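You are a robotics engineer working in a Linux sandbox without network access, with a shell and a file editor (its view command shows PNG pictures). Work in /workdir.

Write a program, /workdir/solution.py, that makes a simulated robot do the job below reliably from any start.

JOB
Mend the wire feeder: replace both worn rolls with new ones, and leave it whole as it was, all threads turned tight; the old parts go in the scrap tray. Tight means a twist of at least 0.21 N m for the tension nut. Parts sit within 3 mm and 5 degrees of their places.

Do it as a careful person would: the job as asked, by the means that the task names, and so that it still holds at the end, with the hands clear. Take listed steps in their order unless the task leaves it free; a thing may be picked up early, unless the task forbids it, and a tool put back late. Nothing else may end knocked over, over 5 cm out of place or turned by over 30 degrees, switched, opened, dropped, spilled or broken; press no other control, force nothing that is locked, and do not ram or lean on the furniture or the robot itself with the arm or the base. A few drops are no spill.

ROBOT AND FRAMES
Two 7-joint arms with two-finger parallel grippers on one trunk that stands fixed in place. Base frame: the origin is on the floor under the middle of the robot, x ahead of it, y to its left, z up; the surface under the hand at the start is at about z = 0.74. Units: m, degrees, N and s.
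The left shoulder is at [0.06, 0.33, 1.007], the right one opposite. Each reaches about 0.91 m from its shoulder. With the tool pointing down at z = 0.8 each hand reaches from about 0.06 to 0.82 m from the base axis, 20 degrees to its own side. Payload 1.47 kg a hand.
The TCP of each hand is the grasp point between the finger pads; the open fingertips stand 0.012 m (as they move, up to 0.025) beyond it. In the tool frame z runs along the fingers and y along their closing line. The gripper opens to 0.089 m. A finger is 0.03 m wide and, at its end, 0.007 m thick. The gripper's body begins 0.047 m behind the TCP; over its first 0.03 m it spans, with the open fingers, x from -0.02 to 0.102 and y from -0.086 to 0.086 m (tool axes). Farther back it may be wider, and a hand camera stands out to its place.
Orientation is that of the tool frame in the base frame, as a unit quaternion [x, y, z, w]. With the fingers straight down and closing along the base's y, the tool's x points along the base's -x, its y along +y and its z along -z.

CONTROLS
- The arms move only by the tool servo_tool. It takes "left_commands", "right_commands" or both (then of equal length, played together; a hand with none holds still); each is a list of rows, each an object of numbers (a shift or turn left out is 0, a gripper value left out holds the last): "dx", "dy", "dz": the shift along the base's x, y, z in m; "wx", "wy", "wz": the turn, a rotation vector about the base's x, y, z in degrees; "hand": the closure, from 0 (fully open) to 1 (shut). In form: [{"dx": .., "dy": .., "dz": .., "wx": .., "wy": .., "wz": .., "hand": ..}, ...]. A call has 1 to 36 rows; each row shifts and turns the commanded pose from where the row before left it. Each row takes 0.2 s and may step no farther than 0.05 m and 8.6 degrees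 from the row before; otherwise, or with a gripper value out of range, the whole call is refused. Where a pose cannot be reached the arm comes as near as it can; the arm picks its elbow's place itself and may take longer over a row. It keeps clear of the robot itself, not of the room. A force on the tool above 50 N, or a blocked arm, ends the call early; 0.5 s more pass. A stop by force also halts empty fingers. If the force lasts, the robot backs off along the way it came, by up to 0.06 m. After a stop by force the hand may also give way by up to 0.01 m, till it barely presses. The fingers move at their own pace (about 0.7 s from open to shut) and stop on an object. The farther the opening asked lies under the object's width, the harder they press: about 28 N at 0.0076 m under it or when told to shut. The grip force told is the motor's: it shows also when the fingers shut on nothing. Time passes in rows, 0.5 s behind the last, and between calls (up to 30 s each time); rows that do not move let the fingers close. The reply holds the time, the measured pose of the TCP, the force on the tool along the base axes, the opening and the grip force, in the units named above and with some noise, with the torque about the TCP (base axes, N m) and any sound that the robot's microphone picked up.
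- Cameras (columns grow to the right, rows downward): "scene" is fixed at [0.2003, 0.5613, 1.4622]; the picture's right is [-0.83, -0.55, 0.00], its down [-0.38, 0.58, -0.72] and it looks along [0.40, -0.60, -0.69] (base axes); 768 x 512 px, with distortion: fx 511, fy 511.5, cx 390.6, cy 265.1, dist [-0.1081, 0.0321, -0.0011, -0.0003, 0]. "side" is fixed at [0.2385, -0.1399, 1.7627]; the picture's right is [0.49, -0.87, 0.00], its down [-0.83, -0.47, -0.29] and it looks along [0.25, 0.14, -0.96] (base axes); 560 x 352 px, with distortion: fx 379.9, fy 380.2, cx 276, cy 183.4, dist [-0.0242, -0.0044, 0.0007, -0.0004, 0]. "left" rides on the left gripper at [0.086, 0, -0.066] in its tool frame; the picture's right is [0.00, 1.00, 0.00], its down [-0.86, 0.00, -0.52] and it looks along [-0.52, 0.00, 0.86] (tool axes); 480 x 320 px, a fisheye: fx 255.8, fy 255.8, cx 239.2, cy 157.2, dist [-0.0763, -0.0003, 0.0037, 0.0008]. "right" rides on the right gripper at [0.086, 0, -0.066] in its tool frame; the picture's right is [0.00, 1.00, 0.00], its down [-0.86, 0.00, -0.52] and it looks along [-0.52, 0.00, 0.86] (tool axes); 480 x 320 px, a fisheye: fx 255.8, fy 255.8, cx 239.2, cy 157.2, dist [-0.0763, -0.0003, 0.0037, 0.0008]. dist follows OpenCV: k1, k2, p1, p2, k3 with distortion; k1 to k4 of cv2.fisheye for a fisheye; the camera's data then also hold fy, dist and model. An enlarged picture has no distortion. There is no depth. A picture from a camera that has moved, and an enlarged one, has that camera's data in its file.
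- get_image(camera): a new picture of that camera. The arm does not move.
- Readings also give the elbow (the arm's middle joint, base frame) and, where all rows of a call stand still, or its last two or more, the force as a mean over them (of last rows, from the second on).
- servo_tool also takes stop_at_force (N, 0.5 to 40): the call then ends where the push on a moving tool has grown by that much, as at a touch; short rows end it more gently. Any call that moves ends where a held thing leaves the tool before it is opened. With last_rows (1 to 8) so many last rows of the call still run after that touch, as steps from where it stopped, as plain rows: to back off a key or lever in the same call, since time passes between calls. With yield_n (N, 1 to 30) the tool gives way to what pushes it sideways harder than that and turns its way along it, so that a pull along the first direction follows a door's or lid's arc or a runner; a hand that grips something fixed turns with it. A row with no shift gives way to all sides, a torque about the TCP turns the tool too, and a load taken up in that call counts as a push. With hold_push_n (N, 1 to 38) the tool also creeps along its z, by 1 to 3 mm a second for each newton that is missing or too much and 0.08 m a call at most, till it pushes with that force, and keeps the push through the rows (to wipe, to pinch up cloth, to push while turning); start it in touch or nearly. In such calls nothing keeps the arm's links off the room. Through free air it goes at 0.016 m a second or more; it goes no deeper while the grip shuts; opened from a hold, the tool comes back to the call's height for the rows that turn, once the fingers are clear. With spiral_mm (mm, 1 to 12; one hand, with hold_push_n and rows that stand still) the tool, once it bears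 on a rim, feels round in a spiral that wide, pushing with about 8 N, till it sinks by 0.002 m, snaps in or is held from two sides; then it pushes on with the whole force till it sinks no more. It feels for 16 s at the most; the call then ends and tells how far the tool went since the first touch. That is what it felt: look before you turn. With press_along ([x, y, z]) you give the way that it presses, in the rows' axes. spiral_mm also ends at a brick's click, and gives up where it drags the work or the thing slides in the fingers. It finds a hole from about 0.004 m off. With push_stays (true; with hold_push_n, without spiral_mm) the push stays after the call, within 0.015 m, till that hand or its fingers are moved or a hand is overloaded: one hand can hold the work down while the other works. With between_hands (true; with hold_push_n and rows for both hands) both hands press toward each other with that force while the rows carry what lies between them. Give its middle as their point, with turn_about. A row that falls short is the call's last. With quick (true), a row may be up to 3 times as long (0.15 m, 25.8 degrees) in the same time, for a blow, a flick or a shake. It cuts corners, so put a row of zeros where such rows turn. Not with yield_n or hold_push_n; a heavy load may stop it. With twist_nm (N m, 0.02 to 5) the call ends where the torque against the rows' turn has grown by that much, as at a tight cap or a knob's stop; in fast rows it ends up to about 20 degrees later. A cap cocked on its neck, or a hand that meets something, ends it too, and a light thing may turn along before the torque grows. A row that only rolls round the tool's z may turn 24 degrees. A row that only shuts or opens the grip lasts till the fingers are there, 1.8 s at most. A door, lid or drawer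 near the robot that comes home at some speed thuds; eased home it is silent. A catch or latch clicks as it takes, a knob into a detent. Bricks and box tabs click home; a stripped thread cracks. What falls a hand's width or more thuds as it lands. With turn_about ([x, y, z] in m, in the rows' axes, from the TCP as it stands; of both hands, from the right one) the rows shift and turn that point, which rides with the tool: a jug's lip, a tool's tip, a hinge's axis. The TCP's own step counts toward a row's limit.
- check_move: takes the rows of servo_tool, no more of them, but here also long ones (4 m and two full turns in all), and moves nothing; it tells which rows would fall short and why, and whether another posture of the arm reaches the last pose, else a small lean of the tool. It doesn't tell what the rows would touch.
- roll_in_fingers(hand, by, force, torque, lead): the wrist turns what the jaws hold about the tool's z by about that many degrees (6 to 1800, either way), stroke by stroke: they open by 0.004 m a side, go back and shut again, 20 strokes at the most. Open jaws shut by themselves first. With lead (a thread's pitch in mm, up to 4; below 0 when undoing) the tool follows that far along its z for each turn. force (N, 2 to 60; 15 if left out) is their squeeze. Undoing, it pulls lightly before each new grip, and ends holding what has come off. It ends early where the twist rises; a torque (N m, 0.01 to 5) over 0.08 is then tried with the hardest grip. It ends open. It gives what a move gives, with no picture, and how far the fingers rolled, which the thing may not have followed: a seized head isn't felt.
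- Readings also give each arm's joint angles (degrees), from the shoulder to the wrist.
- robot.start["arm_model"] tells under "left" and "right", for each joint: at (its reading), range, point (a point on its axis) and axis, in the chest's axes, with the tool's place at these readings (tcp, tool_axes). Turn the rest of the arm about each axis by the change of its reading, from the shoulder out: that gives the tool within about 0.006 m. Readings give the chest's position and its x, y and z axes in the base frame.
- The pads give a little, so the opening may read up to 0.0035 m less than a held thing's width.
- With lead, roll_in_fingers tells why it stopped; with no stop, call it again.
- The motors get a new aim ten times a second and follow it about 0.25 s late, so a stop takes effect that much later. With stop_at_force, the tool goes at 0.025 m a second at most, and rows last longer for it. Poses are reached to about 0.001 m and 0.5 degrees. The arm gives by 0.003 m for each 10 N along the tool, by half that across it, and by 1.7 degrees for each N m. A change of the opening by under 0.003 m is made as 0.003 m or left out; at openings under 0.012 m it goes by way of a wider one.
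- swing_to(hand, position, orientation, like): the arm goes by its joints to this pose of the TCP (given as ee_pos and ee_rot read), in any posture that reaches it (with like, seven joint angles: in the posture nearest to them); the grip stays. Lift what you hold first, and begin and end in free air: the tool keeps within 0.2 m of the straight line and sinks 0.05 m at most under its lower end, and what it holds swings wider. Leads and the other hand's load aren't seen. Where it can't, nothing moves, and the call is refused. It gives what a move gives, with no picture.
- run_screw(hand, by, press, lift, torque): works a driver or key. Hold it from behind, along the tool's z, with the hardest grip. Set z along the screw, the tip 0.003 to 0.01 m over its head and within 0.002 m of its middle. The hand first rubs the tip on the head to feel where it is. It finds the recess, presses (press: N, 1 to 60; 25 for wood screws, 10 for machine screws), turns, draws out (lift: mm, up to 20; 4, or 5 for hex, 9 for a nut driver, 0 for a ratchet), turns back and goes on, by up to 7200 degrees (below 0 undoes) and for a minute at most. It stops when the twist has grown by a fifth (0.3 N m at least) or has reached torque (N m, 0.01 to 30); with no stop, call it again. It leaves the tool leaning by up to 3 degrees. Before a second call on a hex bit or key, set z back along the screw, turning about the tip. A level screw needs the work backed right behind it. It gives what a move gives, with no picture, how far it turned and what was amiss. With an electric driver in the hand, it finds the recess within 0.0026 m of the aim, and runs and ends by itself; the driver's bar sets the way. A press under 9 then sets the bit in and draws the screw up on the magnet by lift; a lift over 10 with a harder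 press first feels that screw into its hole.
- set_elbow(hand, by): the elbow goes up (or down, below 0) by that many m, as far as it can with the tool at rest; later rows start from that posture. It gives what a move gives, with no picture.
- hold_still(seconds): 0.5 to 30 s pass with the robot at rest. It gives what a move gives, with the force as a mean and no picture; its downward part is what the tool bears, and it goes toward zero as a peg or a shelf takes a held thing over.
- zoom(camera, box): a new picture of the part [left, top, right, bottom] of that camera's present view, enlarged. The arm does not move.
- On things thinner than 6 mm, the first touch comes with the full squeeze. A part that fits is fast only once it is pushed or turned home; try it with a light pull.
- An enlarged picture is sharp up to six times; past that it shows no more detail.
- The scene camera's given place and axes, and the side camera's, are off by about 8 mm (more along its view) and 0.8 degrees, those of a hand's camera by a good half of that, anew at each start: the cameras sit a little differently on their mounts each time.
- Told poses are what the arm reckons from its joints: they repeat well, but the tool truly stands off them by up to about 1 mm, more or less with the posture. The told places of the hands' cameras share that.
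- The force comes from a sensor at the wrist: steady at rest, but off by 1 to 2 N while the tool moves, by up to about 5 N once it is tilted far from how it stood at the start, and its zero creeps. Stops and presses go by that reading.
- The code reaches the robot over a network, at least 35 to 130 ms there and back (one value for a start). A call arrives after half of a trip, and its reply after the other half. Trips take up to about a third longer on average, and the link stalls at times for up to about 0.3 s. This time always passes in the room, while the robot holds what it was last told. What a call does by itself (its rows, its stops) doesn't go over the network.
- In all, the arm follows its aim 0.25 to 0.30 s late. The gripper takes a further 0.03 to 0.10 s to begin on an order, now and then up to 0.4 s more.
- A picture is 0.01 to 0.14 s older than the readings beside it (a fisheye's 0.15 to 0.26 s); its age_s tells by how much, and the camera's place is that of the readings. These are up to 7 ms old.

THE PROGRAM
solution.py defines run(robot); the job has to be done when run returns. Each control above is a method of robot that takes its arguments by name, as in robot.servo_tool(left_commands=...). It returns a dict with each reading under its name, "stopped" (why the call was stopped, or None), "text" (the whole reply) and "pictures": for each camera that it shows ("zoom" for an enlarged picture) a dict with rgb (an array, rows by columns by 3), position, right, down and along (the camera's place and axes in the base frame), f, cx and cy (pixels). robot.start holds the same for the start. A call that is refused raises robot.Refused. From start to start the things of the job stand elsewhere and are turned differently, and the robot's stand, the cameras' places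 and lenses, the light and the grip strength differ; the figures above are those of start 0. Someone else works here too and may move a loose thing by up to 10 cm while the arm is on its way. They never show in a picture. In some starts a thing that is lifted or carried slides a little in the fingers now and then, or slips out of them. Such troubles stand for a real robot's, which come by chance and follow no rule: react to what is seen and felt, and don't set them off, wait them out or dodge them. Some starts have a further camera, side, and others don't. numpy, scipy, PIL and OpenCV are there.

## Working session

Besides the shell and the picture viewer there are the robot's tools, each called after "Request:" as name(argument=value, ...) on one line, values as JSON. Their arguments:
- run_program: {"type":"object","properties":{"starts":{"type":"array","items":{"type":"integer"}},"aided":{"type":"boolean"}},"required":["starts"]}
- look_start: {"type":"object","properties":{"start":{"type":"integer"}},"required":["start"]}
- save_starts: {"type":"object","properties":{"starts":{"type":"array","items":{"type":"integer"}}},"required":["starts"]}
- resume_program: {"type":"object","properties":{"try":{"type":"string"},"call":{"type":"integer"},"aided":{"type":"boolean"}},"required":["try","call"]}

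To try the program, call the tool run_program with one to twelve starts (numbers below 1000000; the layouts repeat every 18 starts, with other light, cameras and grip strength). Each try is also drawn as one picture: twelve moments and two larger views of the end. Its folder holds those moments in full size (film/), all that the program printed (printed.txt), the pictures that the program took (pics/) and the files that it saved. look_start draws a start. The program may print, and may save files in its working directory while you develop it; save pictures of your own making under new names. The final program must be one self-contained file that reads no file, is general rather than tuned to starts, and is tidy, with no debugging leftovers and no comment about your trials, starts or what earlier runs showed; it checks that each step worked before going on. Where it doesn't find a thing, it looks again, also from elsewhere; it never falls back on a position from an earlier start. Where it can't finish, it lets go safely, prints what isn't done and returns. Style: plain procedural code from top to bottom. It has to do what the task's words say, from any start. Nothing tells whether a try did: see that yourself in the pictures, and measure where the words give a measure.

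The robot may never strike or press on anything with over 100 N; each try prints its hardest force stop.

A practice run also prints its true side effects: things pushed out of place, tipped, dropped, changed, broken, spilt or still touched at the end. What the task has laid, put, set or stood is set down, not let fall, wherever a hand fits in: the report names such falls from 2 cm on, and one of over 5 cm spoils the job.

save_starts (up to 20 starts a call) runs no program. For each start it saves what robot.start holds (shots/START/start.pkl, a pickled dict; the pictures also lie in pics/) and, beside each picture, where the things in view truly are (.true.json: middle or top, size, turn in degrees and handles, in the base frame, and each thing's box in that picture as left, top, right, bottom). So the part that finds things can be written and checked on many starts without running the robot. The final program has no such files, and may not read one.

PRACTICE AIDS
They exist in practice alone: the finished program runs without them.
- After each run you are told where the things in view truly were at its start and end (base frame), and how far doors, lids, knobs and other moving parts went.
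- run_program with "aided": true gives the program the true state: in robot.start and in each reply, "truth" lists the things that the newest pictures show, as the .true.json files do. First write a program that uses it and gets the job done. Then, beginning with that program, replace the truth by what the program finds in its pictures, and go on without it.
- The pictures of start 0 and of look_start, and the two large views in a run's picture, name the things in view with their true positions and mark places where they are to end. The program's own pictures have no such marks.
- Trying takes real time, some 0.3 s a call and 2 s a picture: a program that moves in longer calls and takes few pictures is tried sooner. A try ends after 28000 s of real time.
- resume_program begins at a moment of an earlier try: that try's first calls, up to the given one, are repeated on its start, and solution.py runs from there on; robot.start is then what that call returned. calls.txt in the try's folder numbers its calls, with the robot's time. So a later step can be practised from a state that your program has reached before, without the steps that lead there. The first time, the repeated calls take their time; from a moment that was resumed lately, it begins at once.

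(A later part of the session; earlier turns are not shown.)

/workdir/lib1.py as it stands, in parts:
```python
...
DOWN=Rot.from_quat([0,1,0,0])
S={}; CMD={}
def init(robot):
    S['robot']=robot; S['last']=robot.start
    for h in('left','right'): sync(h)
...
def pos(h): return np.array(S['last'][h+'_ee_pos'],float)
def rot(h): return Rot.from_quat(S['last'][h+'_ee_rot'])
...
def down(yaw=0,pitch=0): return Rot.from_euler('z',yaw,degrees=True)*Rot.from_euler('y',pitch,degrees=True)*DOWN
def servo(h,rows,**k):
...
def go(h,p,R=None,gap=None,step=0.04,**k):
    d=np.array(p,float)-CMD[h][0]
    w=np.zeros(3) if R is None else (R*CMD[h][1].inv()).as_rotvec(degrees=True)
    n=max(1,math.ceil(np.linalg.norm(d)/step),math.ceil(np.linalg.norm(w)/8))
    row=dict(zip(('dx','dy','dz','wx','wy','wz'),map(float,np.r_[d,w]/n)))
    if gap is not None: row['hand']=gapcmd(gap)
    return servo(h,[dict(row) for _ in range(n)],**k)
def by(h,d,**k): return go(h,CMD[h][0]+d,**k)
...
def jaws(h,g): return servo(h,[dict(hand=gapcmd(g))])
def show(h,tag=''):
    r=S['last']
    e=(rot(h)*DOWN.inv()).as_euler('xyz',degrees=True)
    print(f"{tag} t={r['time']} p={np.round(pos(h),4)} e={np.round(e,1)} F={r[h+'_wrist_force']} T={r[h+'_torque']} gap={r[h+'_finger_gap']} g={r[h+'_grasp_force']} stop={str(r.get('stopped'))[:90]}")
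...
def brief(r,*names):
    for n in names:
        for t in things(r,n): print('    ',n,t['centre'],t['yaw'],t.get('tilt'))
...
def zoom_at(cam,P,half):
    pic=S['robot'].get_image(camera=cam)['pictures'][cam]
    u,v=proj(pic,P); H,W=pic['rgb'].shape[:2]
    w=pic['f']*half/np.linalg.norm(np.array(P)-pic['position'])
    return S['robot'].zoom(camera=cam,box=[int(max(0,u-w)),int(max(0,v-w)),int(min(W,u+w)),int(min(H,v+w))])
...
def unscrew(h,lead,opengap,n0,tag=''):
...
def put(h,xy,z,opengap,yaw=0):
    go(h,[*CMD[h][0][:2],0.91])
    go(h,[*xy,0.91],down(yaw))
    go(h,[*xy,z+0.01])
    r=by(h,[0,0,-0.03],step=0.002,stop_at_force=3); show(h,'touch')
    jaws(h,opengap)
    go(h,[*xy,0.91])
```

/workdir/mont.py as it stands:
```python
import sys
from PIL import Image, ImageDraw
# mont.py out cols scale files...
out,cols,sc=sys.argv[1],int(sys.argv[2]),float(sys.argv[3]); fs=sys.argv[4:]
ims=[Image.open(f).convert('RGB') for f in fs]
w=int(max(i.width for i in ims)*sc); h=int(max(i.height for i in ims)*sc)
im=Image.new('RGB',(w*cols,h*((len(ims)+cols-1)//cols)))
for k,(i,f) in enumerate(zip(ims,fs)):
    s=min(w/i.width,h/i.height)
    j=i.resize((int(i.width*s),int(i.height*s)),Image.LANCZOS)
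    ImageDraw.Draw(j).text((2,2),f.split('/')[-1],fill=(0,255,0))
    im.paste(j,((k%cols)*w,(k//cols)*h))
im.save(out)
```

```bash
cd /workdir; D=$(ls -d runs/* | tail -1); cut -c1-200 $D/printed.txt | head -24; python3 mont.py /tmp/a.png 4 0.75 $D/pics/*zoom.png
```

```text
grip t=5.9 p=[0.5566 0.0424 0.8627] e=[0. 0. 0.] F=[-2.0, 1.8, 1.0] T=[0.03, -0.03, 0.0] gap=0.0282 g=27.6 stop=None
break t=9.7 p=[0.5567 0.0424 0.8627] e=[-0.1  0.2  2.9] F=[-2.4, 1.9, 0.8] T=[0.0, -0.05, -0.04] gap=0.0282 g=28.0 stop=None
pull 11 t=64.7 p=[0.556  0.0423 0.8728] e=[  -0.2   -0.5 -176.9] F=[-3.0, 2.6, 0.1] T=[0.04, -0.01, -0.02] gap=0.0275 g=27.6 stop=stopped in row 4 (left hand): the force on the tool changed by as much
pull 12 t=73.8 p=[0.5558 0.0426 0.8703] e=[  -0.2   -0.2 -177.2] F=[-3.2, 1.8, 0.0] T=[0.08, -0.01, -0.01] gap=0.0275 g=27.9 stop=stopped in row 5 (left hand): the force on the tool changed by as much
pull 13 t=83.1 p=[0.5568 0.042  0.8743] e=[-1.000e-01  0.000e+00 -1.771e+02] F=[-0.8, 0.4, -0.1] T=[0.07, -0.01, 0.0] gap=0.0275 g=27.5 stop=None
touch t=93.7 p=[0.4517 0.1191 0.7681] e=[0.2 0.3 0.1] F=[0.0, -0.3, 0.6] T=[0.04, -0.01, 0.0] gap=0.0275 g=27.9 stop=stopped in row 9 (left hand): the force on the tool changed by as much as was asked
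grip t=101.4 p=[ 0.557  -0.1417  0.8628] e=[0.2 0.3 0.1] F=[-0.8, 1.8, 0.7] T=[0.14, 0.02, 0.02] gap=0.0282 g=27.9 stop=None
break t=105.2 p=[ 0.5569 -0.1417  0.8628] e=[0.3 0.1 2.9] F=[-2.9, 3.2, 0.9] T=[0.07, -0.02, -0.05] gap=0.0282 g=27.8 stop=None
pull 11 t=160.5 p=[ 0.556  -0.1418  0.8719] e=[  -0.2   -0.2 -176.9] F=[-2.6, 3.1, 0.6] T=[0.11, -0.07, 0.0] gap=0.0282 g=28.4 stop=stopped in row 5 (left hand): the force on the tool changed by as mu
pull 12 t=170.3 p=[ 0.5559 -0.1416  0.8705] e=[  -0.4   -0.3 -177. ] F=[-3.2, 3.4, 1.3] T=[0.15, -0.06, 0.02] gap=0.0282 g=27.2 stop=stopped in row 5 (left hand): the force on the tool changed by as m
pull 13 t=179.0 p=[ 0.5564 -0.1423  0.8739] e=[  -0.    -0.2 -176.7] F=[-2.7, 2.0, -0.5] T=[0.12, 0.01, 0.01] gap=0.0275 g=28.5 stop=None
touch t=191.4 p=[0.3819 0.1178 0.768 ] e=[0.3 0.3 0.3] F=[-0.4, -0.3, 0.6] T=[0.07, -0.07, 0.01] gap=0.0275 g=27.9 stop=stopped in row 9 (left hand): the force on the tool changed by as much as was as
     tension nut [0.452, 0.119, 0.749] 173.0 0
     tension nut [0.381, 0.117, 0.749] 175.0 0
 t=199.7 p=[ 0.5803 -0.0491  0.8621] e=[ 0.1 -0.2 -0.1] F=[-0.3, -0.6, 0.3] T=[0.09, -0.05, 0.01] gap=0.0694 g=0.0 stop=None
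grip t=201.6 p=[ 0.5801 -0.0491  0.862 ] e=[ 0.  -0.2 -0.2] F=[-0.5, -0.8, 0.3] T=[-0.16, -0.22, -0.02] gap=0.0442 g=27.9 stop=None
lift t=202.9 p=[ 0.5796 -0.0493  0.8698] e=[ 0.  -0.3 -0.1] F=[-0.1, -0.6, -3.6] T=[0.02, -0.08, -0.01] gap=0.0442 g=28.0 stop=None
lift t=204.1 p=[ 0.5798 -0.049   0.88  ] e=[ 0.  -0.2 -0.2] F=[-0.5, -0.6, -3.7] T=[0.08, -0.07, 0.0] gap=0.0442 g=27.6 stop=None
lift t=205.3 p=[ 0.5798 -0.0491  0.8912] e=[ 0.  -0.2 -0.2] F=[-0.2, -0.5, -3.5] T=[0.07, -0.03, 0.01] gap=0.0442 g=28.1 stop=None
lift t=206.6 p=[ 0.5797 -0.0489  0.9008] e=[ 0.  -0.2 -0.2] F=[-0.6, -0.5, -3.6] T=[0.07, -0.08, 0.0] gap=0.0442 g=28.0 stop=None
lift t=207.8 p=[ 0.5798 -0.049   0.9112] e=[ 0.  -0.2 -0.2] F=[-0.6, -0.4, -3.6] T=[0.07, -0.09, 0.0] gap=0.0442 g=27.7 stop=None
lift t=209.0 p=[ 0.58   -0.0491  0.921 ] e=[ 0.  -0.2 -0.2] F=[-0.2, -0.5, -3.3] T=[0.07, -0.03, 0.01] gap=0.0442 g=28.2 stop=None
lift t=210.2 p=[ 0.5803 -0.0489  0.9309] e=[ 0.  -0.2 -0.2] F=[-0.3, -0.5, -3.5] T=[0.07, -0.03, 0.01] gap=0.0442 g=28.1 stop=None
lift t=211.4 p=[ 0.5797 -0.0491  0.9404] e=[ 0.  -0.2 -0.2] F=[-0.4, -0.6, -3.5] T=[0.09, -0.05, 0.01] gap=0.0442 g=28.0 stop=None
```

View /tmp/a.png

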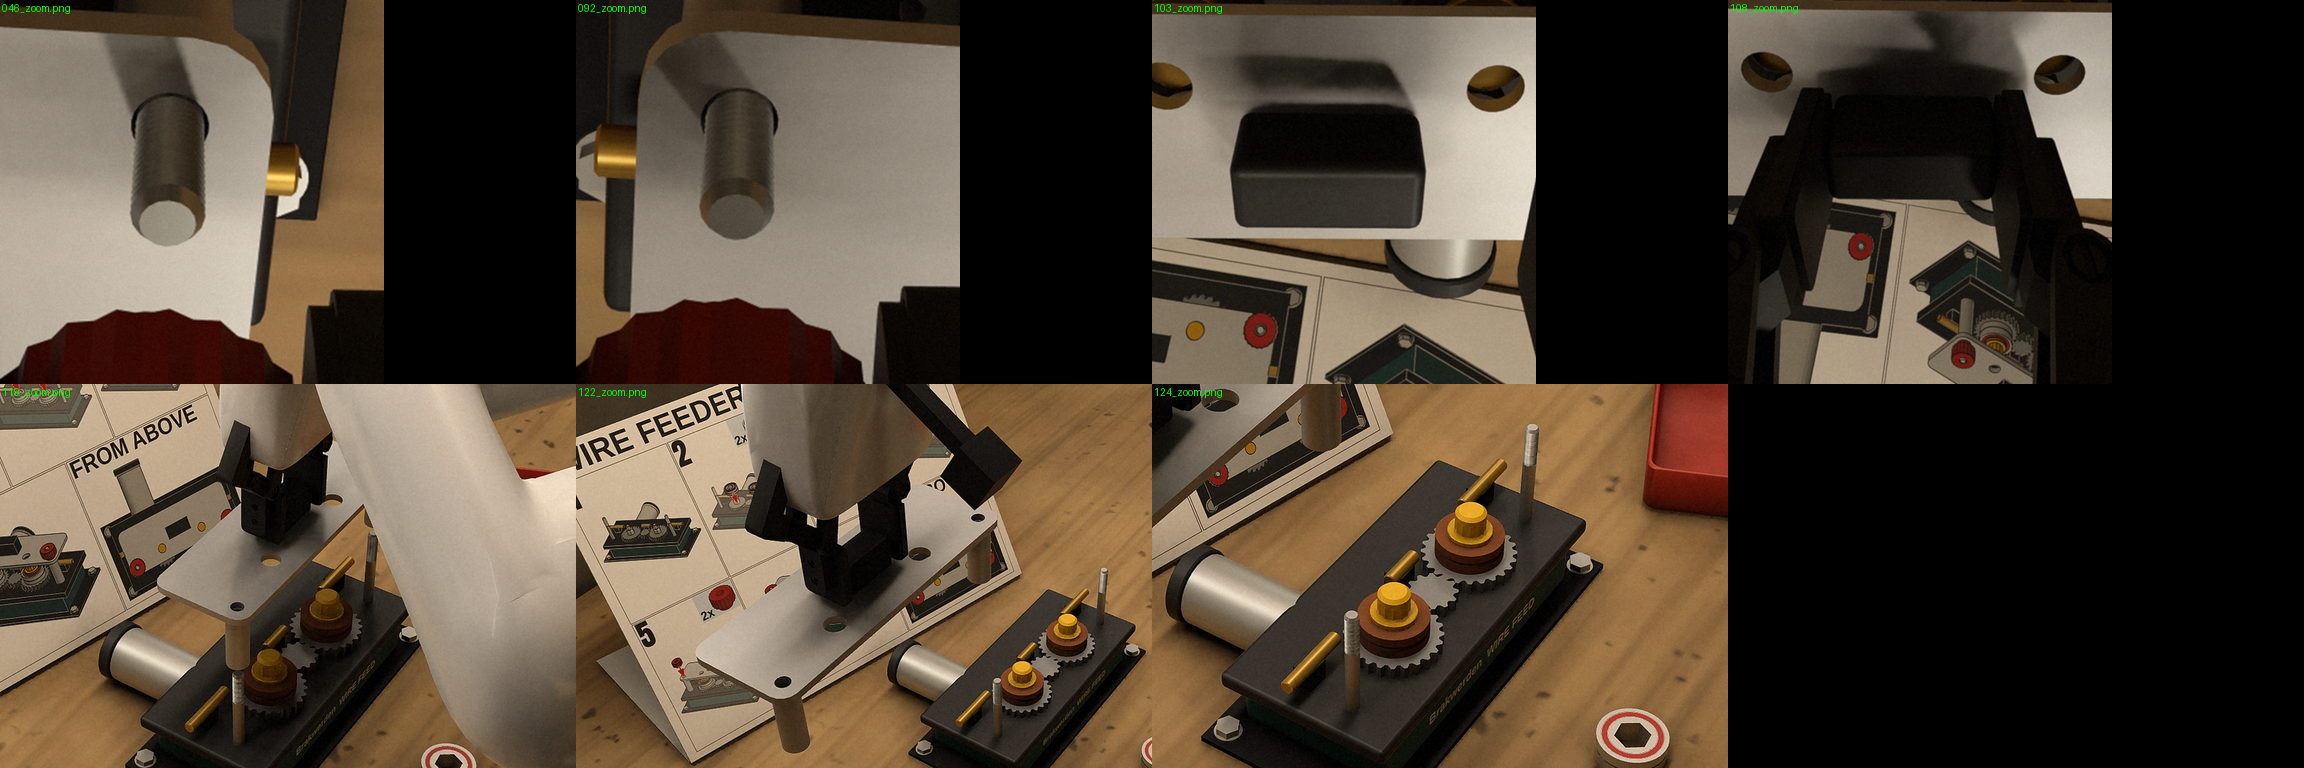

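```bash
cd /workdir; cat > body.py <<'E'
def run(robot):
    init(robot)
    h='left'
    go(h,[0.56,0.0,1.05])
    go('right',[0.42,-0.30,1.0],down(0))
    go('right',[0.45,-0.22,0.98],Rot.from_euler('z',60,degrees=True)*down(0,-70)); show('right')
    zoom_at('right',[0.56,0.0,1.0],0.08)
    go('right',[0.42,-0.30,1.0],down(0))
    go('right',[0.35,-0.40,1.05],down())
    go(h,[0.56,0.27,0.95])
    go(h,[0.56,0.27,0.83]); show(h)
    r=by(h,[0,0,-0.03],step=0.002,stop_at_force=2); show(h,'touch')
    for k in range(4):
        by(h,[0,0,-0.001]); show(h,'dn')
    jaws(h,0.06); show(h,'open')
    r=zoom_at('left',[0.56,0.27,0.80],0.04); brief(r,'pressure bridge')
    by(h,[0,0,0.12])
    r=zoom_at('scene',[0.56,0.27,0.78],0.12); brief(r,'pressure bridge')
    for y,xy in((-0.01,[0.45,0.19]),(-0.09,[0.38,0.19])):
        go(h,[0.565,y,0.91],down(),gap=0.027)
        go(h,[0.565,y,0.8375],step=0.01,stop_at_force=4); show(h,'down')
        zoom_at('left',[0.565,y,0.82],0.025)
        unscrew(h,0.001,0.026,4)
        r=zoom_at('left',[0.565,y,0.82],0.025); brief(r,'worn roll','roll cap')
        put(h,xy,0.77,0.03)
    go(h,[0.565,-0.01,0.91],down(90),gap=0.05)
    go(h,[0.565,-0.01,0.8215],step=0.01,stop_at_force=4); show(h,'down')
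    jaws(h,0); show(h,'grip')
    zoom_at('left',[0.565,-0.01,0.80],0.03)
    by(h,[0,0,0.04],step=0.004,stop_at_force=8); show(h,'up')
    zoom_at('left',[0.565,-0.01,0.80],0.03)
    put(h,[0.45,0.04],0.77,0.05)
E
cat lib1.py body.py > solution.py; tail -2 runs/008_start0/calls.txt
```

```text
95 214.0 s get_image
96 214.1 s zoom
```

Request:
resume_program(try="008_start0", call=92, aided=true)

```text
start 0: the program ran to its end; ended at 546 s after 188 calls; force stops 0; side effects: none; picture: runs/009_start0/film.png
truly, at the start (base frame, m): new roll middle [0.434, -0.05, 0.747], turned -115.0 degrees; new roll middle [0.433, 0.267, 0.747], turned -46.0 degrees; pressure bridge middle [0.581, -0.05, 0.821], turned -90.0 degrees; roll cap middle [0.565, -0.01, 0.817], turned -90.0 degrees; roll cap middle [0.565, -0.09, 0.817], turned -90.0 degrees; tension nut middle [0.557, 0.042, 0.844], turned -90.0 degrees; tension nut middle [0.557, -0.142, 0.844], turned -90.0 degrees; worn roll middle [0.565, -0.01, 0.801], turned -90.0 degrees; worn roll middle [0.565, -0.09, 0.801], turned -90.0 degrees; scrap top [0.501, -0.328, 0.744], turned -67.0 degrees; scrap tray middle [0.501, -0.328, 0.757], turned -67.0 degrees; leaflet middle [0.838, -0.03, 0.873], turned -104.0 degrees
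truly, at the end (base frame, m): new roll middle [0.434, -0.05, 0.747], turned -115.0 degrees; new roll middle [0.433, 0.267, 0.747], turned -46.0 degrees; pressure bridge middle [0.562, 0.269, 0.775], turned -90.0 degrees; roll cap middle [0.451, 0.038, 0.762], turned 41.0 degrees; roll cap middle [0.565, -0.09, 0.817], turned 147.0 degrees; tension nut middle [0.452, 0.119, 0.749], turned 173.0 degrees; tension nut middle [0.381, 0.117, 0.749], turned 175.0 degrees; worn roll middle [0.452, 0.038, 0.747], turned -180.0 degrees; worn roll middle [0.565, -0.09, 0.801], turned -90.0 degrees; scrap top [0.501, -0.328, 0.744], turned -67.0 degrees; scrap tray middle [0.501, -0.328, 0.757], turned -67.0 degrees; leaflet middle [0.838, -0.03, 0.873], turned -104.0 degrees
6 g=27.9 stop=stopped in row 5 (left hand): the force on the tool changed by as much as was asked; the c
pull 11 t=467.0 p=[ 0.5651 -0.0892  0.8437] e=[-0.000e+00 -1.000e-01 -1.766e+02] F=[-0.2, 1.2, -0.2] T=[-0.01, -0.11, 0.01] gap=0.0176 g=27.4 stop=stopped in row 4 (left hand): the force on the tool changed by as much as was asked; the c
pull 12 t=475.8 p=[ 0.5653 -0.0893  0.8437] e=[-1.000e-01 -1.000e-01 -1.767e+02] F=[0.7, 0.8, 0.4] T=[0.04, -0.07, 0.03] gap=0.0176 g=27.6 stop=stopped in row 4 (left hand): the force on the tool changed by as much as was asked; the c
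pull 13 t=484.5 p=[ 0.565  -0.0893  0.844 ] e=[ 1.000e-01 -1.000e-01 -1.766e+02] F=[0.0, 1.3, 0.3] T=[0.05, -0.05, 0.02] gap=0.0179 g=27.3 stop=stopped in row 5 (left hand): the force on the tool changed by as much as was asked; the c
pull 14 t=492.9 p=[ 0.5648 -0.0897  0.845 ] e=[-1.000e-01 -2.000e-01 -1.766e+02] F=[-1.0, 1.6, 0.4] T=[-0.02, -0.05, 0.0] gap=0.0179 g=28.3 stop=stopped in row 4 (left hand): the force on the tool changed by as much as was asked; the c
pull 15 t=501.4 p=[ 0.5651 -0.0894  0.8448] e=[-1.000e-01 -2.000e-01 -1.768e+02] F=[0.2, 1.3, 0.6] T=[-0.01, -0.09, 0.02] gap=0.0179 g=28.2 stop=stopped in row 4 (left hand): the force on the tool changed by as much as was asked; the c
pull 16 t=510.7 p=[ 0.5644 -0.0918  0.853 ] e=[ 0.000e+00  1.000e-01 -1.764e+02] F=[-0.4, 0.0, 0.4] T=[0.0, -0.06, -0.01] gap=0.0 g=22.5 stop=None
     worn roll [0.565, -0.01, 0.801] -90.0 0
     worn roll [0.565, -0.09, 0.801] -90.0 0
     roll cap [0.565, -0.01, 0.817] 130.0 0
     roll cap [0.565, -0.09, 0.817] 147.0 0
touch t=522.7 p=[0.3805 0.1898 0.7638] e=[ 0.2  0.1 -0.1] F=[-0.3, 0.2, 0.7] T=[-0.03, -0.06, 0.0] gap=0.0 g=22.8 stop=stopped in row 11 (left hand): the force on the tool changed by as much as was asked; the 
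down t=532.6 p=[ 0.5641 -0.0098  0.8216] e=[-0.2 -0.  89.9] F=[-0.5, 0.3, 0.4] T=[-0.05, -0.08, 0.01] gap=0.0499 g=0.1 stop=None
grip t=534.4 p=[ 0.5642 -0.0097  0.8218] e=[-0.3 -0.  89.9] F=[-0.3, 0.4, 0.5] T=[-0.05, -0.07, 0.01] gap=0.04 g=27.0 stop=None
up t=535.7 p=[ 0.5639 -0.0096  0.8221] e=[-0.3 -0.  89.9] F=[-0.4, 0.2, 0.6] T=[-0.04, -0.07, 0.0] gap=0.04 g=27.9 stop=stopped in row 3 (left hand): the force on the tool changed by as much as was asked; the c
touch t=543.7 p=[0.4508 0.0387 0.7679] e=[ 0.2 -0.   0.2] F=[-0.3, 0.1, 0.2] T=[-0.07, -0.09, 0.01] gap=0.04 g=27.6 stop=stopped in row 9 (left hand): the force on the tool changed by as much as was asked; the c
```

```bash
cd /workdir; D=$(ls -d runs/* | tail -1); cut -c1-170 $D/printed.txt | head -24; python3 mont.py /tmp/a.png 4 0.62 $D/pics/*zoom.png
```

```text
 t=220.1 p=[ 0.4442 -0.2349  0.9836] e=[ 11.2 -55.4  38.7] F=[-2.3, 0.4, 1.0] T=[-0.13, -0.13, -0.27] gap=0.089 g=0.0 stop=None
 t=228.3 p=[0.5614 0.2695 0.8306] e=[-0.1 -0.3 -0.2] F=[-0.4, -0.4, -3.2] T=[0.05, -0.06, 0.02] gap=0.0442 g=27.4 stop=None
touch t=230.9 p=[0.5607 0.2696 0.8161] e=[-0.1 -0.2 -0.2] F=[-0.6, -0.7, -1.7] T=[0.12, -0.05, 0.01] gap=0.0442 g=27.7 stop=stopped in row 10 (left hand): the force on th
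dn t=231.7 p=[0.5609 0.2697 0.8161] e=[-0.1 -0.2 -0.2] F=[-0.6, -0.4, 0.2] T=[0.23, -0.1, 0.03] gap=0.0442 g=27.6 stop=None
dn t=232.5 p=[0.5612 0.2696 0.8161] e=[-0.1 -0.3 -0.2] F=[-2.0, 0.9, 5.2] T=[0.21, -0.13, 0.11] gap=0.0442 g=27.9 stop=None
dn t=233.3 p=[0.5615 0.2694 0.8159] e=[ 0.  -0.3 -0.1] F=[-2.0, -0.7, 5.9] T=[0.49, 0.0, 0.06] gap=0.0442 g=27.8 stop=None
dn t=234.1 p=[0.5617 0.2695 0.8158] e=[-0.1 -0.3 -0.2] F=[-2.0, -0.7, 6.5] T=[-0.37, -0.03, -0.1] gap=0.0442 g=28.3 stop=None
open t=236.0 p=[0.5612 0.2697 0.8159] e=[-0.1 -0.3 -0.1] F=[-0.4, -0.1, 0.5] T=[0.01, -0.07, 0.0] gap=0.0595 g=0.0 stop=None
     pressure bridge [0.562, 0.269, 0.775] -90.0 0
     pressure bridge [0.562, 0.269, 0.775] -90.0 0
down t=243.2 p=[ 0.5648 -0.0101  0.837 ] e=[ 0.1  0.  -0.1] F=[-0.1, -0.3, 0.3] T=[0.05, -0.03, 0.01] gap=0.0262 g=0.2 stop=None
grip t=244.3 p=[ 0.5644 -0.0094  0.8367] e=[ 0.2  0.1 -0.1] F=[-0.8, 1.3, 0.7] T=[0.1, -0.04, 0.01] gap=0.0179 g=27.9 stop=None
break t=247.7 p=[ 0.5646 -0.0095  0.8368] e=[0.3 0.2 3. ] F=[-2.5, 2.5, 0.9] T=[0.0, 0.03, -0.03] gap=0.0179 g=27.7 stop=None
pull 5 t=271.6 p=[ 0.5657 -0.0094  0.841 ] e=[ 1.00e-01  3.00e-01 -1.77e+02] F=[0.4, 0.7, 0.6] T=[0.09, -0.07, 0.02] gap=0.0179 g=27.9 stop=stopped in row 3 (left hand): 
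pull 6 t=279.7 p=[ 0.5651 -0.0091  0.8404] e=[ 1.000e-01  3.000e-01 -1.768e+02] F=[0.2, 0.4, 0.6] T=[0.09, -0.05, 0.03] gap=0.0179 g=27.5 stop=stopped in row 2 (left hand
pull 7 t=288.0 p=[ 0.5654 -0.0094  0.8414] e=[ 1.000e-01  2.000e-01 -1.769e+02] F=[0.3, 0.9, 0.7] T=[0.02, -0.08, 0.0] gap=0.0179 g=27.4 stop=stopped in row 2 (left hand)
pull 8 t=296.4 p=[ 0.5651 -0.0095  0.8414] e=[   0.2    0.3 -176.9] F=[0.5, 0.9, 0.5] T=[0.04, -0.06, 0.02] gap=0.0179 g=27.7 stop=stopped in row 4 (left hand): the force
pull 9 t=305.5 p=[ 0.5656 -0.0094  0.8419] e=[ 2.000e-01  1.000e-01 -1.766e+02] F=[-0.2, 0.8, 0.7] T=[0.06, -0.04, 0.01] gap=0.0179 g=28.4 stop=stopped in row 4 (left han
pull 10 t=313.9 p=[ 0.5647 -0.0092  0.8418] e=[ 1.000e-01  1.000e-01 -1.768e+02] F=[-1.5, 1.4, 0.7] T=[0.08, -0.04, -0.01] gap=0.0179 g=28.0 stop=stopped in row 4 (left h
pull 11 t=322.5 p=[ 0.5654 -0.0096  0.8436] e=[ 1.000e-01  2.000e-01 -1.768e+02] F=[0.6, 0.6, 0.5] T=[0.0, -0.05, 0.04] gap=0.0176 g=27.7 stop=stopped in row 5 (left hand
pull 12 t=330.9 p=[ 0.5653 -0.0094  0.8442] e=[ 1.000e-01  3.000e-01 -1.768e+02] F=[0.7, 0.8, 0.6] T=[0.05, -0.05, 0.02] gap=0.0176 g=27.8 stop=stopped in row 4 (left han
pull 13 t=339.2 p=[ 0.5656 -0.0091  0.8441] e=[ 1.000e-01  3.000e-01 -1.768e+02] F=[0.5, 0.6, 0.5] T=[0.04, -0.08, 0.02] gap=0.0179 g=27.9 stop=stopped in row 4 (left han
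pull 14 t=348.0 p=[ 0.5652 -0.0094  0.8446] e=[   0.2    0.5 -177. ] F=[0.5, 0.5, 0.4] T=[0.07, -0.05, 0.02] gap=0.0179 g=27.8 stop=stopped in row 3 (left hand): the forc
pull 15 t=356.5 p=[ 0.5654 -0.0094  0.8451] e=[ 1.000e-01  3.000e-01 -1.769e+02] F=[0.0, 1.0, 0.6] T=[0.06, -0.1, 0.01] gap=0.0179 g=28.2 stop=stopped in row 4 (left hand
```

View /tmp/a.png

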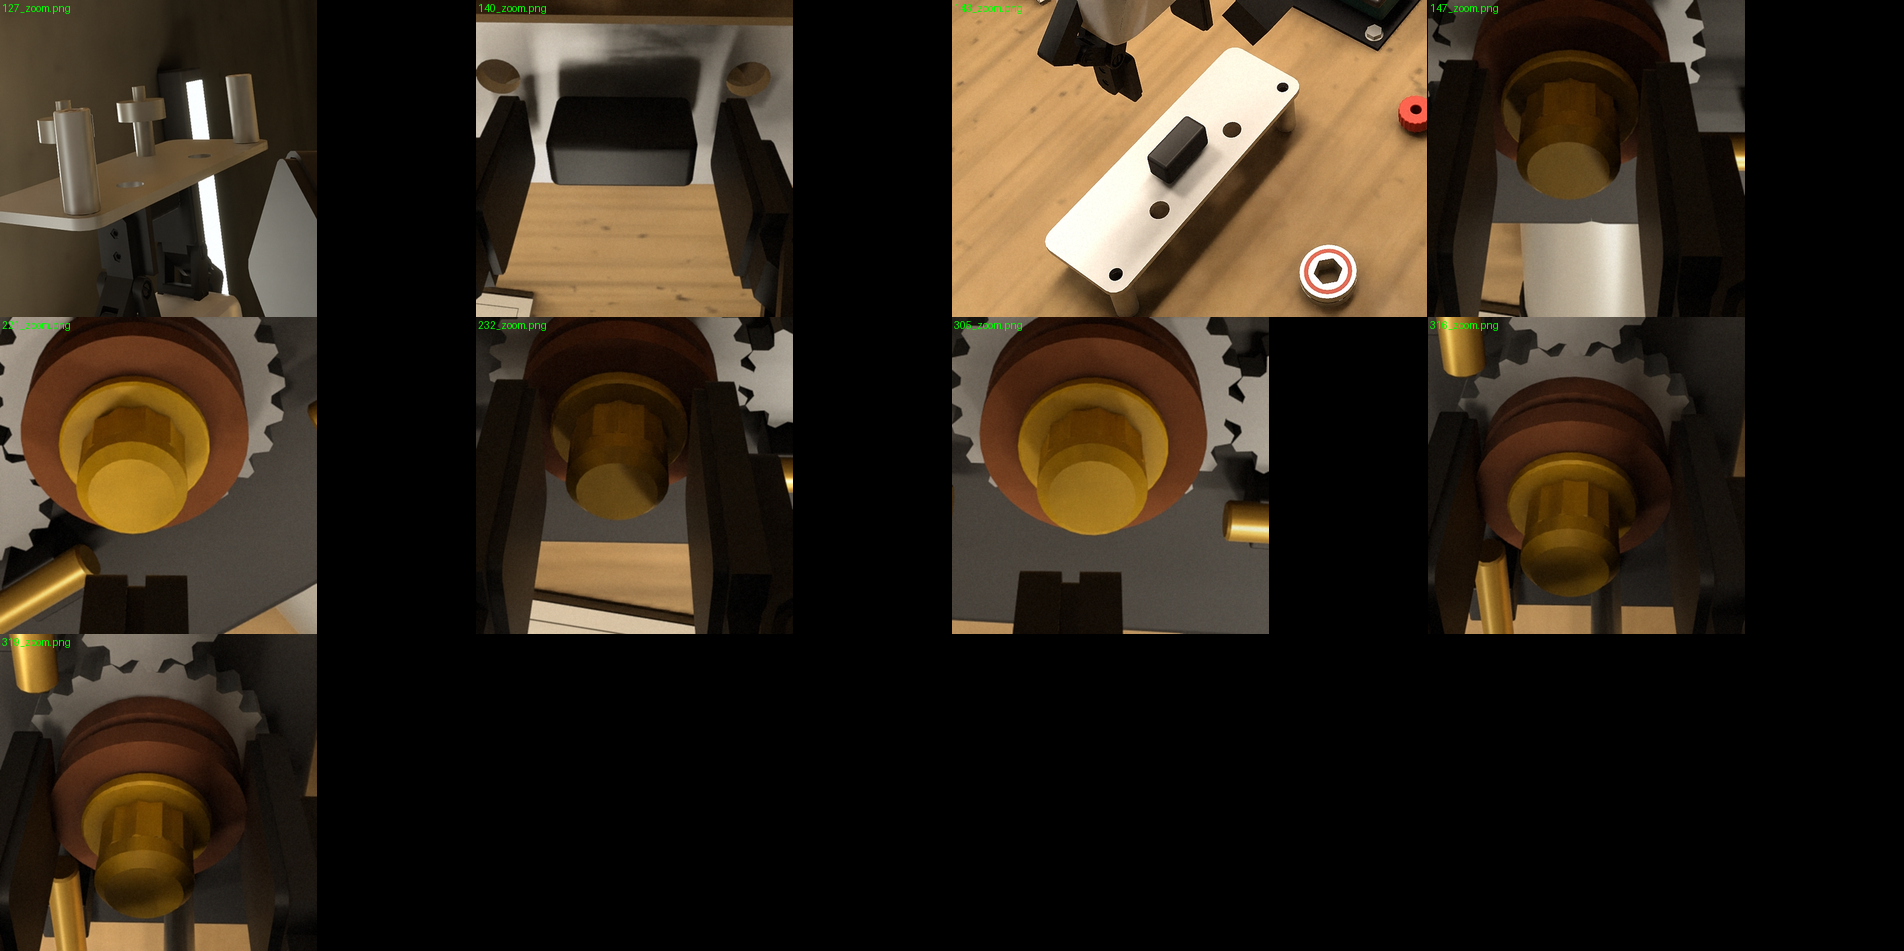

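```bash
cd /workdir; cat > body.py <<'E'
def fz(h,tag):
    r=S['last']; print(tag,round(CMD[h][0][2],4),round(pos(h)[2],4),r[h+'_wrist_force'],r[h+'_finger_gap'],[l for l in r['text'].split('\n') if 'sound' in l or 'click' in l],r['stopped'] or '')
def run(robot):
    init(robot)
    h='left'; y=-0.09
    go(h,[0.565,-0.01,0.91],down(),gap=0.06)
    go(h,[0.565,-0.01,0.85]); zoom_at('left',[0.565,-0.01,0.805],0.022)
    go(h,[0.565,-0.01,0.91],down(),gap=0.027)
    go(h,[0.565,y,0.91],down(),gap=0.027)
    go(h,[0.565,y,0.8375],step=0.01,stop_at_force=4); show(h,'down')
    jaws(h,0)
    for k in range(12):
        by(h,[0,0,0.001]); fz(h,'pull')
    by(h,[0,0,0.02]); 
    r=zoom_at('left',[0.565,y,0.81],0.025); brief(r,'roll cap')
    by(h,[0,0,-0.02])
    for k in range(18):
        by(h,[0,0,-0.001]); fz(h,'push')
    r=zoom_at('left',[0.565,y,0.81],0.025); brief(r,'roll cap')
E
cat lib1.py body.py > solution.py; tail -2 runs/009_start0/calls.txt
```

```text
279 544.7 s servo_tool
280 546.1 s servo_tool
```

Request:
resume_program(try="009_start0", call=280, aided=true)

```text
start 0: the program ran to its end; ended at 582 s after 44 calls; force stops 0; side effects: wf cap1 is still touched; picture: runs/010_start0/film.png
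truly, at the start (base frame, m): new roll middle [0.434, -0.05, 0.747], turned -115.0 degrees; new roll middle [0.433, 0.267, 0.747], turned -46.0 degrees; pressure bridge middle [0.581, -0.05, 0.821], turned -90.0 degrees; roll cap middle [0.565, -0.01, 0.817], turned -90.0 degrees; roll cap middle [0.565, -0.09, 0.817], turned -90.0 degrees; tension nut middle [0.557, 0.042, 0.844], turned -90.0 degrees; tension nut middle [0.557, -0.142, 0.844], turned -90.0 degrees; worn roll middle [0.565, -0.01, 0.801], turned -90.0 degrees; worn roll middle [0.565, -0.09, 0.801], turned -90.0 degrees; scrap top [0.501, -0.328, 0.744], turned -67.0 degrees; scrap tray middle [0.501, -0.328, 0.757], turned -67.0 degrees; leaflet middle [0.838, -0.03, 0.873], turned -104.0 degrees
truly, at the end (base frame, m): new roll middle [0.434, -0.05, 0.747], turned -115.0 degrees; new roll middle [0.433, 0.267, 0.747], turned -46.0 degrees; pressure bridge middle [0.562, 0.269, 0.775], turned -90.0 degrees; roll cap middle [0.451, 0.038, 0.762], turned 41.0 degrees; roll cap middle [0.565, -0.09, 0.818], turned 147.0 degrees; tension nut middle [0.452, 0.119, 0.749], turned 173.0 degrees; tension nut middle [0.381, 0.117, 0.749], turned 175.0 degrees; worn roll middle [0.452, 0.038, 0.747], turned -180.0 degrees; worn roll middle [0.565, -0.09, 0.801], turned -90.0 degrees; scrap top [0.501, -0.328, 0.744], turned -67.0 degrees; scrap tray middle [0.501, -0.328, 0.757], turned -67.0 degrees; leaflet middle [0.838, -0.03, 0.873], turned -104.0 degrees
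down t=554.5 p=[ 0.5656 -0.0904  0.8376] e=[ 0.1  0.  -0.2] F=[-0.5, 0.4, 0.4] T=[-0.07, -0.09, 0.01] gap=0.0272 g=0.0 stop=None
pull 0.8385 0.8374 [-1.4, 2.7, 0.4] 0.0179 [] 
pull 0.8395 0.8374 [0.1, 2.9, -1.7] 0.0179 [] 
pull 0.8405 0.8374 [-0.9, 2.5, -4.6] 0.0179 [] 
pull 0.8415 0.8429 [-1.9, 4.4, -0.8] 0.0179 [] 
pull 0.8425 0.8437 [-1.8, 3.2, -1.1] 0.0179 [] 
pull 0.8435 0.8442 [-3.1, 4.7, -0.7] 0.0179 [] 
pull 0.8445 0.8451 [-1.9, 3.1, -1.1] 0.0179 [] 
pull 0.8455 0.8458 [-2.0, 3.0, -1.1] 0.0179 [] 
pull 0.8465 0.8468 [-3.1, 4.6, -1.1] 0.0179 [] 
pull 0.8475 0.848 [-0.5, 0.3, 0.3] 0.0179 [] 
pull 0.8485 0.8488 [-0.5, 0.4, 0.4] 0.0179 [] 
pull 0.8495 0.849 [-0.5, 0.3, 0.4] 0.0179 [] 
     roll cap [0.451, 0.038, 0.762] 41.0 0
     roll cap [0.565, -0.091, 0.849] 147.0 0
push 0.8485 0.8483 [-0.7, 0.3, 0.4] 0.0179 [] 
push 0.8475 0.8477 [-0.8, 0.4, 1.2] 0.0179 [] 
push 0.8465 0.8473 [-0.9, 0.8, 2.3] 0.0179 [] 
push 0.8455 0.8469 [-1.0, 1.4, 2.4] 0.0179 [] 
push 0.8445 0.8448 [-1.9, 2.6, 0.9] 0.0179 [] 
push 0.8435 0.844 [-0.9, 1.2, 1.0] 0.0179 [] 
push 0.8425 0.8428 [-1.0, 3.1, 1.4] 0.0179 [] 
push 0.8415 0.8417 [-1.9, 3.1, 1.5] 0.0179 [] 
push 0.8405 0.8408 [-1.0, 1.2, 0.7] 0.0179 [] 
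push 0.8395 0.8397 [-2.2, 2.6, 1.5] 0.0179 [] 
push 0.8385 0.8392 [-1.7, 3.2, 1.4] 0.0179 [] 
push 0.8375 0.8388 [-2.6, 3.2, 2.1] 0.0179 [] 
push 0.8365 0.8387 [-3.5, 4.0, 4.0] 0.0179 [] 
push 0.8355 0.8387 [-2.0, 3.5, 4.6] 0.0179 [] 
push 0.8345 0.8385 [-4.4, 5.1, 6.8] 0.0179 [] 
push 0.8335 0.8385 [-3.2, 4.7, 7.4] 0.0179 [] 
push 0.8325 0.8384 [-5.7, 6.3, 9.6] 0.0179 [] 
push 0.8315 0.8384 [-4.2, 5.9, 10.3] 0.0179 [] 
     roll cap [0.451, 0.038, 0.762] 41.0 0
     roll cap [0.565, -0.09, 0.818] 147.0 0
```

```bash
cd /workdir; D=$(ls -d runs/* | tail -1); cut -c1-170 $D/printed.txt | head -14; python3 mont.py /tmp/a.png 3 0.9 $D/pics/*zoom.png
```

```text
down t=554.5 p=[ 0.5656 -0.0904  0.8376] e=[ 0.1  0.  -0.2] F=[-0.5, 0.4, 0.4] T=[-0.07, -0.09, 0.01] gap=0.0272 g=0.0 stop=None
pull 0.8385 0.8374 [-1.4, 2.7, 0.4] 0.0179 [] 
pull 0.8395 0.8374 [0.1, 2.9, -1.7] 0.0179 [] 
pull 0.8405 0.8374 [-0.9, 2.5, -4.6] 0.0179 [] 
pull 0.8415 0.8429 [-1.9, 4.4, -0.8] 0.0179 [] 
pull 0.8425 0.8437 [-1.8, 3.2, -1.1] 0.0179 [] 
pull 0.8435 0.8442 [-3.1, 4.7, -0.7] 0.0179 [] 
pull 0.8445 0.8451 [-1.9, 3.1, -1.1] 0.0179 [] 
pull 0.8455 0.8458 [-2.0, 3.0, -1.1] 0.0179 [] 
pull 0.8465 0.8468 [-3.1, 4.6, -1.1] 0.0179 [] 
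pull 0.8475 0.848 [-0.5, 0.3, 0.3] 0.0179 [] 
pull 0.8485 0.8488 [-0.5, 0.4, 0.4] 0.0179 [] 
pull 0.8495 0.849 [-0.5, 0.3, 0.4] 0.0179 [] 
     roll cap [0.451, 0.038, 0.762] 41.0 0
```

View /tmp/a.png

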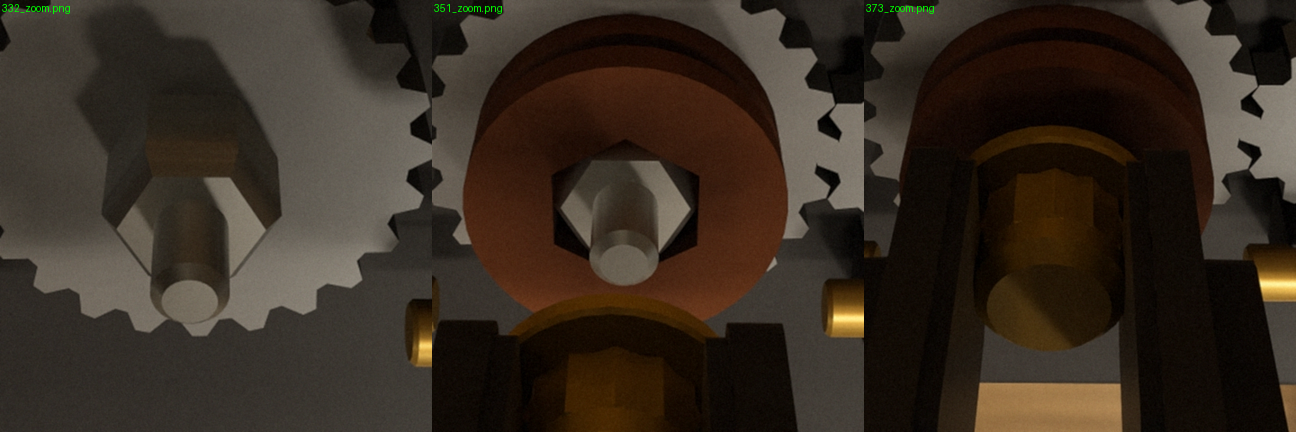

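```bash
cd /workdir; cat >> lib1.py <<'E'
def fz(h,tag):
    r=S['last']; skip=('chest','elbow','_ee_','wrist_force','_torque','finger_gap','grasp_force','time:','joint angles','mean force','joints allow')
    print(tag,round(CMD[h][0][2],4),np.round(pos(h),4),round((rot(h)*DOWN.inv()).as_euler('xyz',degrees=True)[2],1),r[h+'_wrist_force'],r[h+'_torque'][2],r[h+'_finger_gap'],[l[:70] for l in r['text'].split('\n') if not any(s in l for s in skip)])
E
cat > body.py <<'E'
def run(robot):
    init(robot)
    h='left'; y=-0.09
    for k in range(6):
        by(h,[0,0,-0.0015]); fz(h,'push')
    r=robot.get_image(camera='left'); brief(r,'roll cap')
    go(h,[0.565,y,0.8375]);fz(h,'rest')
    for k in range(5):
        by(h,[0,0,0.001]); fz(h,'pull')
    by(h,[0,0,0.03],step=0.004)
    put(h,[0.38,0.19],0.77,0.03)
    go(h,[0.565,y,0.91],down(90),gap=0.05)
    go(h,[0.565,y,0.8215],step=0.01,stop_at_force=4); show(h,'down')
    jaws(h,0); show(h,'grip')
    for s in (1,-1):
        servo(h,[dict(wz=s*1.0)]*30,twist_nm=0.12); fz(h,'twist')
        r=robot.get_image(camera='left'); brief(r,'worn roll')
    go(h,[0.565,y,0.8215],down(90))
    for k in range(4):
        by(h,[0,0,0.001]); fz(h,'pull')
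    by(h,[0,0,0.025],step=0.004); fz(h,'up')
    for dx,dy,a in ((0,0,30),(0,0,15),(0,0,8),(0,0,4),(0.001,0,0),(0,0.001,0),(0.002,0,0),(0,0.002,0),(0,0.003,0)):
        go(h,[0.565+dx,y+dy,0.84],down(90+a))
        go(h,[0.565+dx,y+dy,0.819],step=0.002,stop_at_force=6); fz(h,f'ins {dx} {dy} {a}')
        go(h,[0.565+dx,y+dy,0.84],step=0.004)
E
cat lib1.py body.py > solution.py; tail -1 runs/010_start0/calls.txt
```

```text
324 582.0 s zoom
```

Request:
resume_program(try="010_start0", call=322, aided=true)

```text
start 0: the program ran to its end; ended at 668 s after 60 calls; force stops 0; side effects: wf worn1 is still touched; picture: runs/011_start0/film.png
truly, at the start (base frame, m): new roll middle [0.434, -0.05, 0.747], turned -115.0 degrees; new roll middle [0.433, 0.267, 0.747], turned -46.0 degrees; pressure bridge middle [0.581, -0.05, 0.821], turned -90.0 degrees; roll cap middle [0.565, -0.01, 0.817], turned -90.0 degrees; roll cap middle [0.565, -0.09, 0.817], turned -90.0 degrees; tension nut middle [0.557, 0.042, 0.844], turned -90.0 degrees; tension nut middle [0.557, -0.142, 0.844], turned -90.0 degrees; worn roll middle [0.565, -0.01, 0.801], turned -90.0 degrees; worn roll middle [0.565, -0.09, 0.801], turned -90.0 degrees; scrap top [0.501, -0.328, 0.744], turned -67.0 degrees; scrap tray middle [0.501, -0.328, 0.757], turned -67.0 degrees; leaflet middle [0.838, -0.03, 0.873], turned -104.0 degrees
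truly, at the end (base frame, m): new roll middle [0.434, -0.05, 0.747], turned -115.0 degrees; new roll middle [0.433, 0.267, 0.747], turned -46.0 degrees; pressure bridge middle [0.562, 0.269, 0.775], turned -90.0 degrees; roll cap middle [0.451, 0.038, 0.762], turned 41.0 degrees; roll cap middle [0.379, 0.188, 0.748], turned 146.0 degrees; tension nut middle [0.452, 0.119, 0.749], turned 173.0 degrees; tension nut middle [0.381, 0.117, 0.749], turned 175.0 degrees; worn roll middle [0.452, 0.038, 0.747], turned -180.0 degrees; worn roll middle [0.565, -0.088, 0.819], turned -90.0 degrees; scrap top [0.501, -0.328, 0.744], turned -67.0 degrees; scrap tray middle [0.501, -0.328, 0.757], turned -67.0 degrees; leaflet middle [0.838, -0.03, 0.873], turned -104.0 degrees
7.9 stop=stopped in row 5 (left hand): the force on the tool changed by as much as was asked; the c
down t=612.3 p=[ 0.5642 -0.0882  0.8214] e=[ 0.3 -0.2 90.2] F=[-0.4, 0.4, 0.5] T=[-0.06, -0.07, 0.0] gap=0.0499 g=0.1 stop=None
grip t=613.9 p=[ 0.5642 -0.0882  0.8217] e=[ 0.2 -0.2 90.2] F=[-0.5, 0.3, 0.7] T=[-0.06, -0.07, 0.0] gap=0.04 g=28.2 stop=None
twist 0.8217 [ 0.5644 -0.0883  0.8217] 97.2 [-0.2, 0.3, 0.4] -0.01 0.04 ['stopped in row 10 (left hand): the torque grew by the amount asked; th']
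     worn roll [0.452, 0.038, 0.747] -180.0 0
     worn roll [0.565, -0.09, 0.801] -83.0 0
twist 0.8217 [ 0.5647 -0.0883  0.8217] 83.5 [-0.4, 0.3, 0.6] 0.01 0.04 ['stopped in row 16 (left hand): the torque grew by the amount asked; th']
     worn roll [0.452, 0.038, 0.747] -180.0 0
     worn roll [0.565, -0.09, 0.801] -97.0 0
pull 0.8225 [ 0.5647 -0.0887  0.8218] 90.1 [-0.2, 3.0, 0.5] 0.01 0.04 []
pull 0.8235 [ 0.5649 -0.0889  0.8226] 90.0 [-0.9, 2.7, -0.7] 0.01 0.04 []
pull 0.8245 [ 0.5648 -0.0887  0.8232] 90.0 [-0.1, 3.3, -0.7] 0.01 0.04 []
pull 0.8255 [ 0.5647 -0.0886  0.824 ] 90.0 [-1.0, 2.8, -1.6] 0.01 0.04 []
up 0.8505 [ 0.5648 -0.0903  0.8504] 89.9 [-0.4, 0.2, -0.9] -0.01 0.04 []
ins 0 0 30 0.8352 [ 0.5652 -0.0901  0.8352] 119.7 [-0.4, -0.1, 0.2] -0.01 0.04 ['stopped in row 7 (left hand): the force on the tool changed by as much']
ins 0 0 15 0.8346 [ 0.5646 -0.09    0.8346] 105.1 [-0.4, 0.0, 0.2] 0.0 0.04 ['stopped in row 6 (left hand): the force on the tool changed by as much']
ins 0 0 8 0.8329 [ 0.5644 -0.0895  0.8329] 98.2 [-0.7, 0.3, -0.4] -0.01 0.04 ['stopped in row 7 (left hand): the force on the tool changed by as much']
ins 0 0 4 0.835 [ 0.5665 -0.0907  0.835 ] 94.0 [-0.2, 0.0, 0.5] 0.0 0.04 ['stopped in row 7 (left hand): the force on the tool changed by as much']
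ins 0.001 0 0 0.8234 [ 0.5649 -0.0887  0.8234] 90.0 [-0.7, 0.6, 0.3] 0.0 0.04 ['stopped in row 11 (left hand): the force on the tool changed by as muc']
ins 0 0.001 0 0.8232 [ 0.5647 -0.0888  0.8232] 90.0 [-3.0, 3.2, 1.5] 0.01 0.04 ['stopped in row 11 (left hand): the force on the tool changed by as muc']
ins 0.002 0 0 0.8351 [ 0.5677 -0.0921  0.8351] 90.0 [-0.4, 0.4, 1.1] 0.0 0.04 ['stopped in row 6 (left hand): the force on the tool changed by as much']
ins 0 0.002 0 0.8215 [ 0.5648 -0.0877  0.8215] 90.0 [-0.5, -0.8, 1.2] -0.01 0.04 ['stopped in row 11 (left hand): the force on the tool changed by as muc']
ins 0 0.003 0 0.819 [ 0.5646 -0.0876  0.8216] 89.8 [-1.6, -1.9, 3.2] 0.0 0.04 []
```

```bash
cd /workdir; D=$(ls -d runs/* | tail -1); cut -c1-190 $D/printed.txt | head -24
```

```text
push 0.8369 [ 0.5654 -0.0901  0.8383] -0.2 [-6.4, 7.4, 12.1] 0.0 0.0179 ['heard: snap']
push 0.8354 [ 0.5653 -0.0897  0.8374] -0.2 [-8.1, 8.6, 14.3] 0.01 0.0179 []
push 0.8339 [ 0.5652 -0.0897  0.8374] -0.2 [-8.8, 9.3, 15.7] -0.01 0.0179 []
push 0.8324 [ 0.5653 -0.0897  0.8373] -0.2 [-10.1, 10.7, 18.6] 0.0 0.0179 []
push 0.8309 [ 0.5654 -0.0897  0.837 ] -0.1 [-10.4, 11.4, 19.8] 0.03 0.0179 []
push 0.8294 [ 0.5658 -0.0897  0.836 ] -0.0 [-9.6, 11.7, 20.2] 0.02 0.0179 []
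     roll cap [0.451, 0.038, 0.762] 41.0 0
     roll cap [0.565, -0.09, 0.817] 147.0 0
rest 0.8375 [ 0.566  -0.0896  0.8358] -0.1 [-3.2, 4.8, 7.4] 0.02 0.0179 []
pull 0.8385 [ 0.566  -0.0896  0.8358] -0.1 [-2.7, 4.3, 5.9] 0.02 0.0179 []
pull 0.8395 [ 0.566  -0.0896  0.8358] -0.1 [-2.2, 3.6, 4.6] 0.03 0.0179 []
pull 0.8405 [ 0.566  -0.0896  0.8358] -0.1 [-1.5, 3.0, 3.1] 0.03 0.0179 []
pull 0.8415 [ 0.566  -0.0896  0.8358] -0.1 [0.1, 2.4, 2.2] 0.03 0.0179 []
pull 0.8425 [ 0.566  -0.0896  0.8358] -0.1 [1.6, 1.7, 1.1] 0.03 0.0179 []
touch t=601.7 p=[0.3798 0.1886 0.769 ] e=[-0.3  0.5 -0.2] F=[-0.6, 0.2, 1.2] T=[-0.05, -0.08, 0.0] gap=0.0179 g=27.9 stop=stopped in row 5 (left hand): the force on the tool changed by as mu
down t=612.3 p=[ 0.5642 -0.0882  0.8214] e=[ 0.3 -0.2 90.2] F=[-0.4, 0.4, 0.5] T=[-0.06, -0.07, 0.0] gap=0.0499 g=0.1 stop=None
grip t=613.9 p=[ 0.5642 -0.0882  0.8217] e=[ 0.2 -0.2 90.2] F=[-0.5, 0.3, 0.7] T=[-0.06, -0.07, 0.0] gap=0.04 g=28.2 stop=None
twist 0.8217 [ 0.5644 -0.0883  0.8217] 97.2 [-0.2, 0.3, 0.4] -0.01 0.04 ['stopped in row 10 (left hand): the torque grew by the amount asked; th']
     worn roll [0.452, 0.038, 0.747] -180.0 0
     worn roll [0.565, -0.09, 0.801] -83.0 0
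twist 0.8217 [ 0.5647 -0.0883  0.8217] 83.5 [-0.4, 0.3, 0.6] 0.01 0.04 ['stopped in row 16 (left hand): the torque grew by the amount asked; th']
     worn roll [0.452, 0.038, 0.747] -180.0 0
     worn roll [0.565, -0.09, 0.801] -97.0 0
pull 0.8225 [ 0.5647 -0.0887  0.8218] 90.1 [-0.2, 3.0, 0.5] 0.01 0.04 []
```

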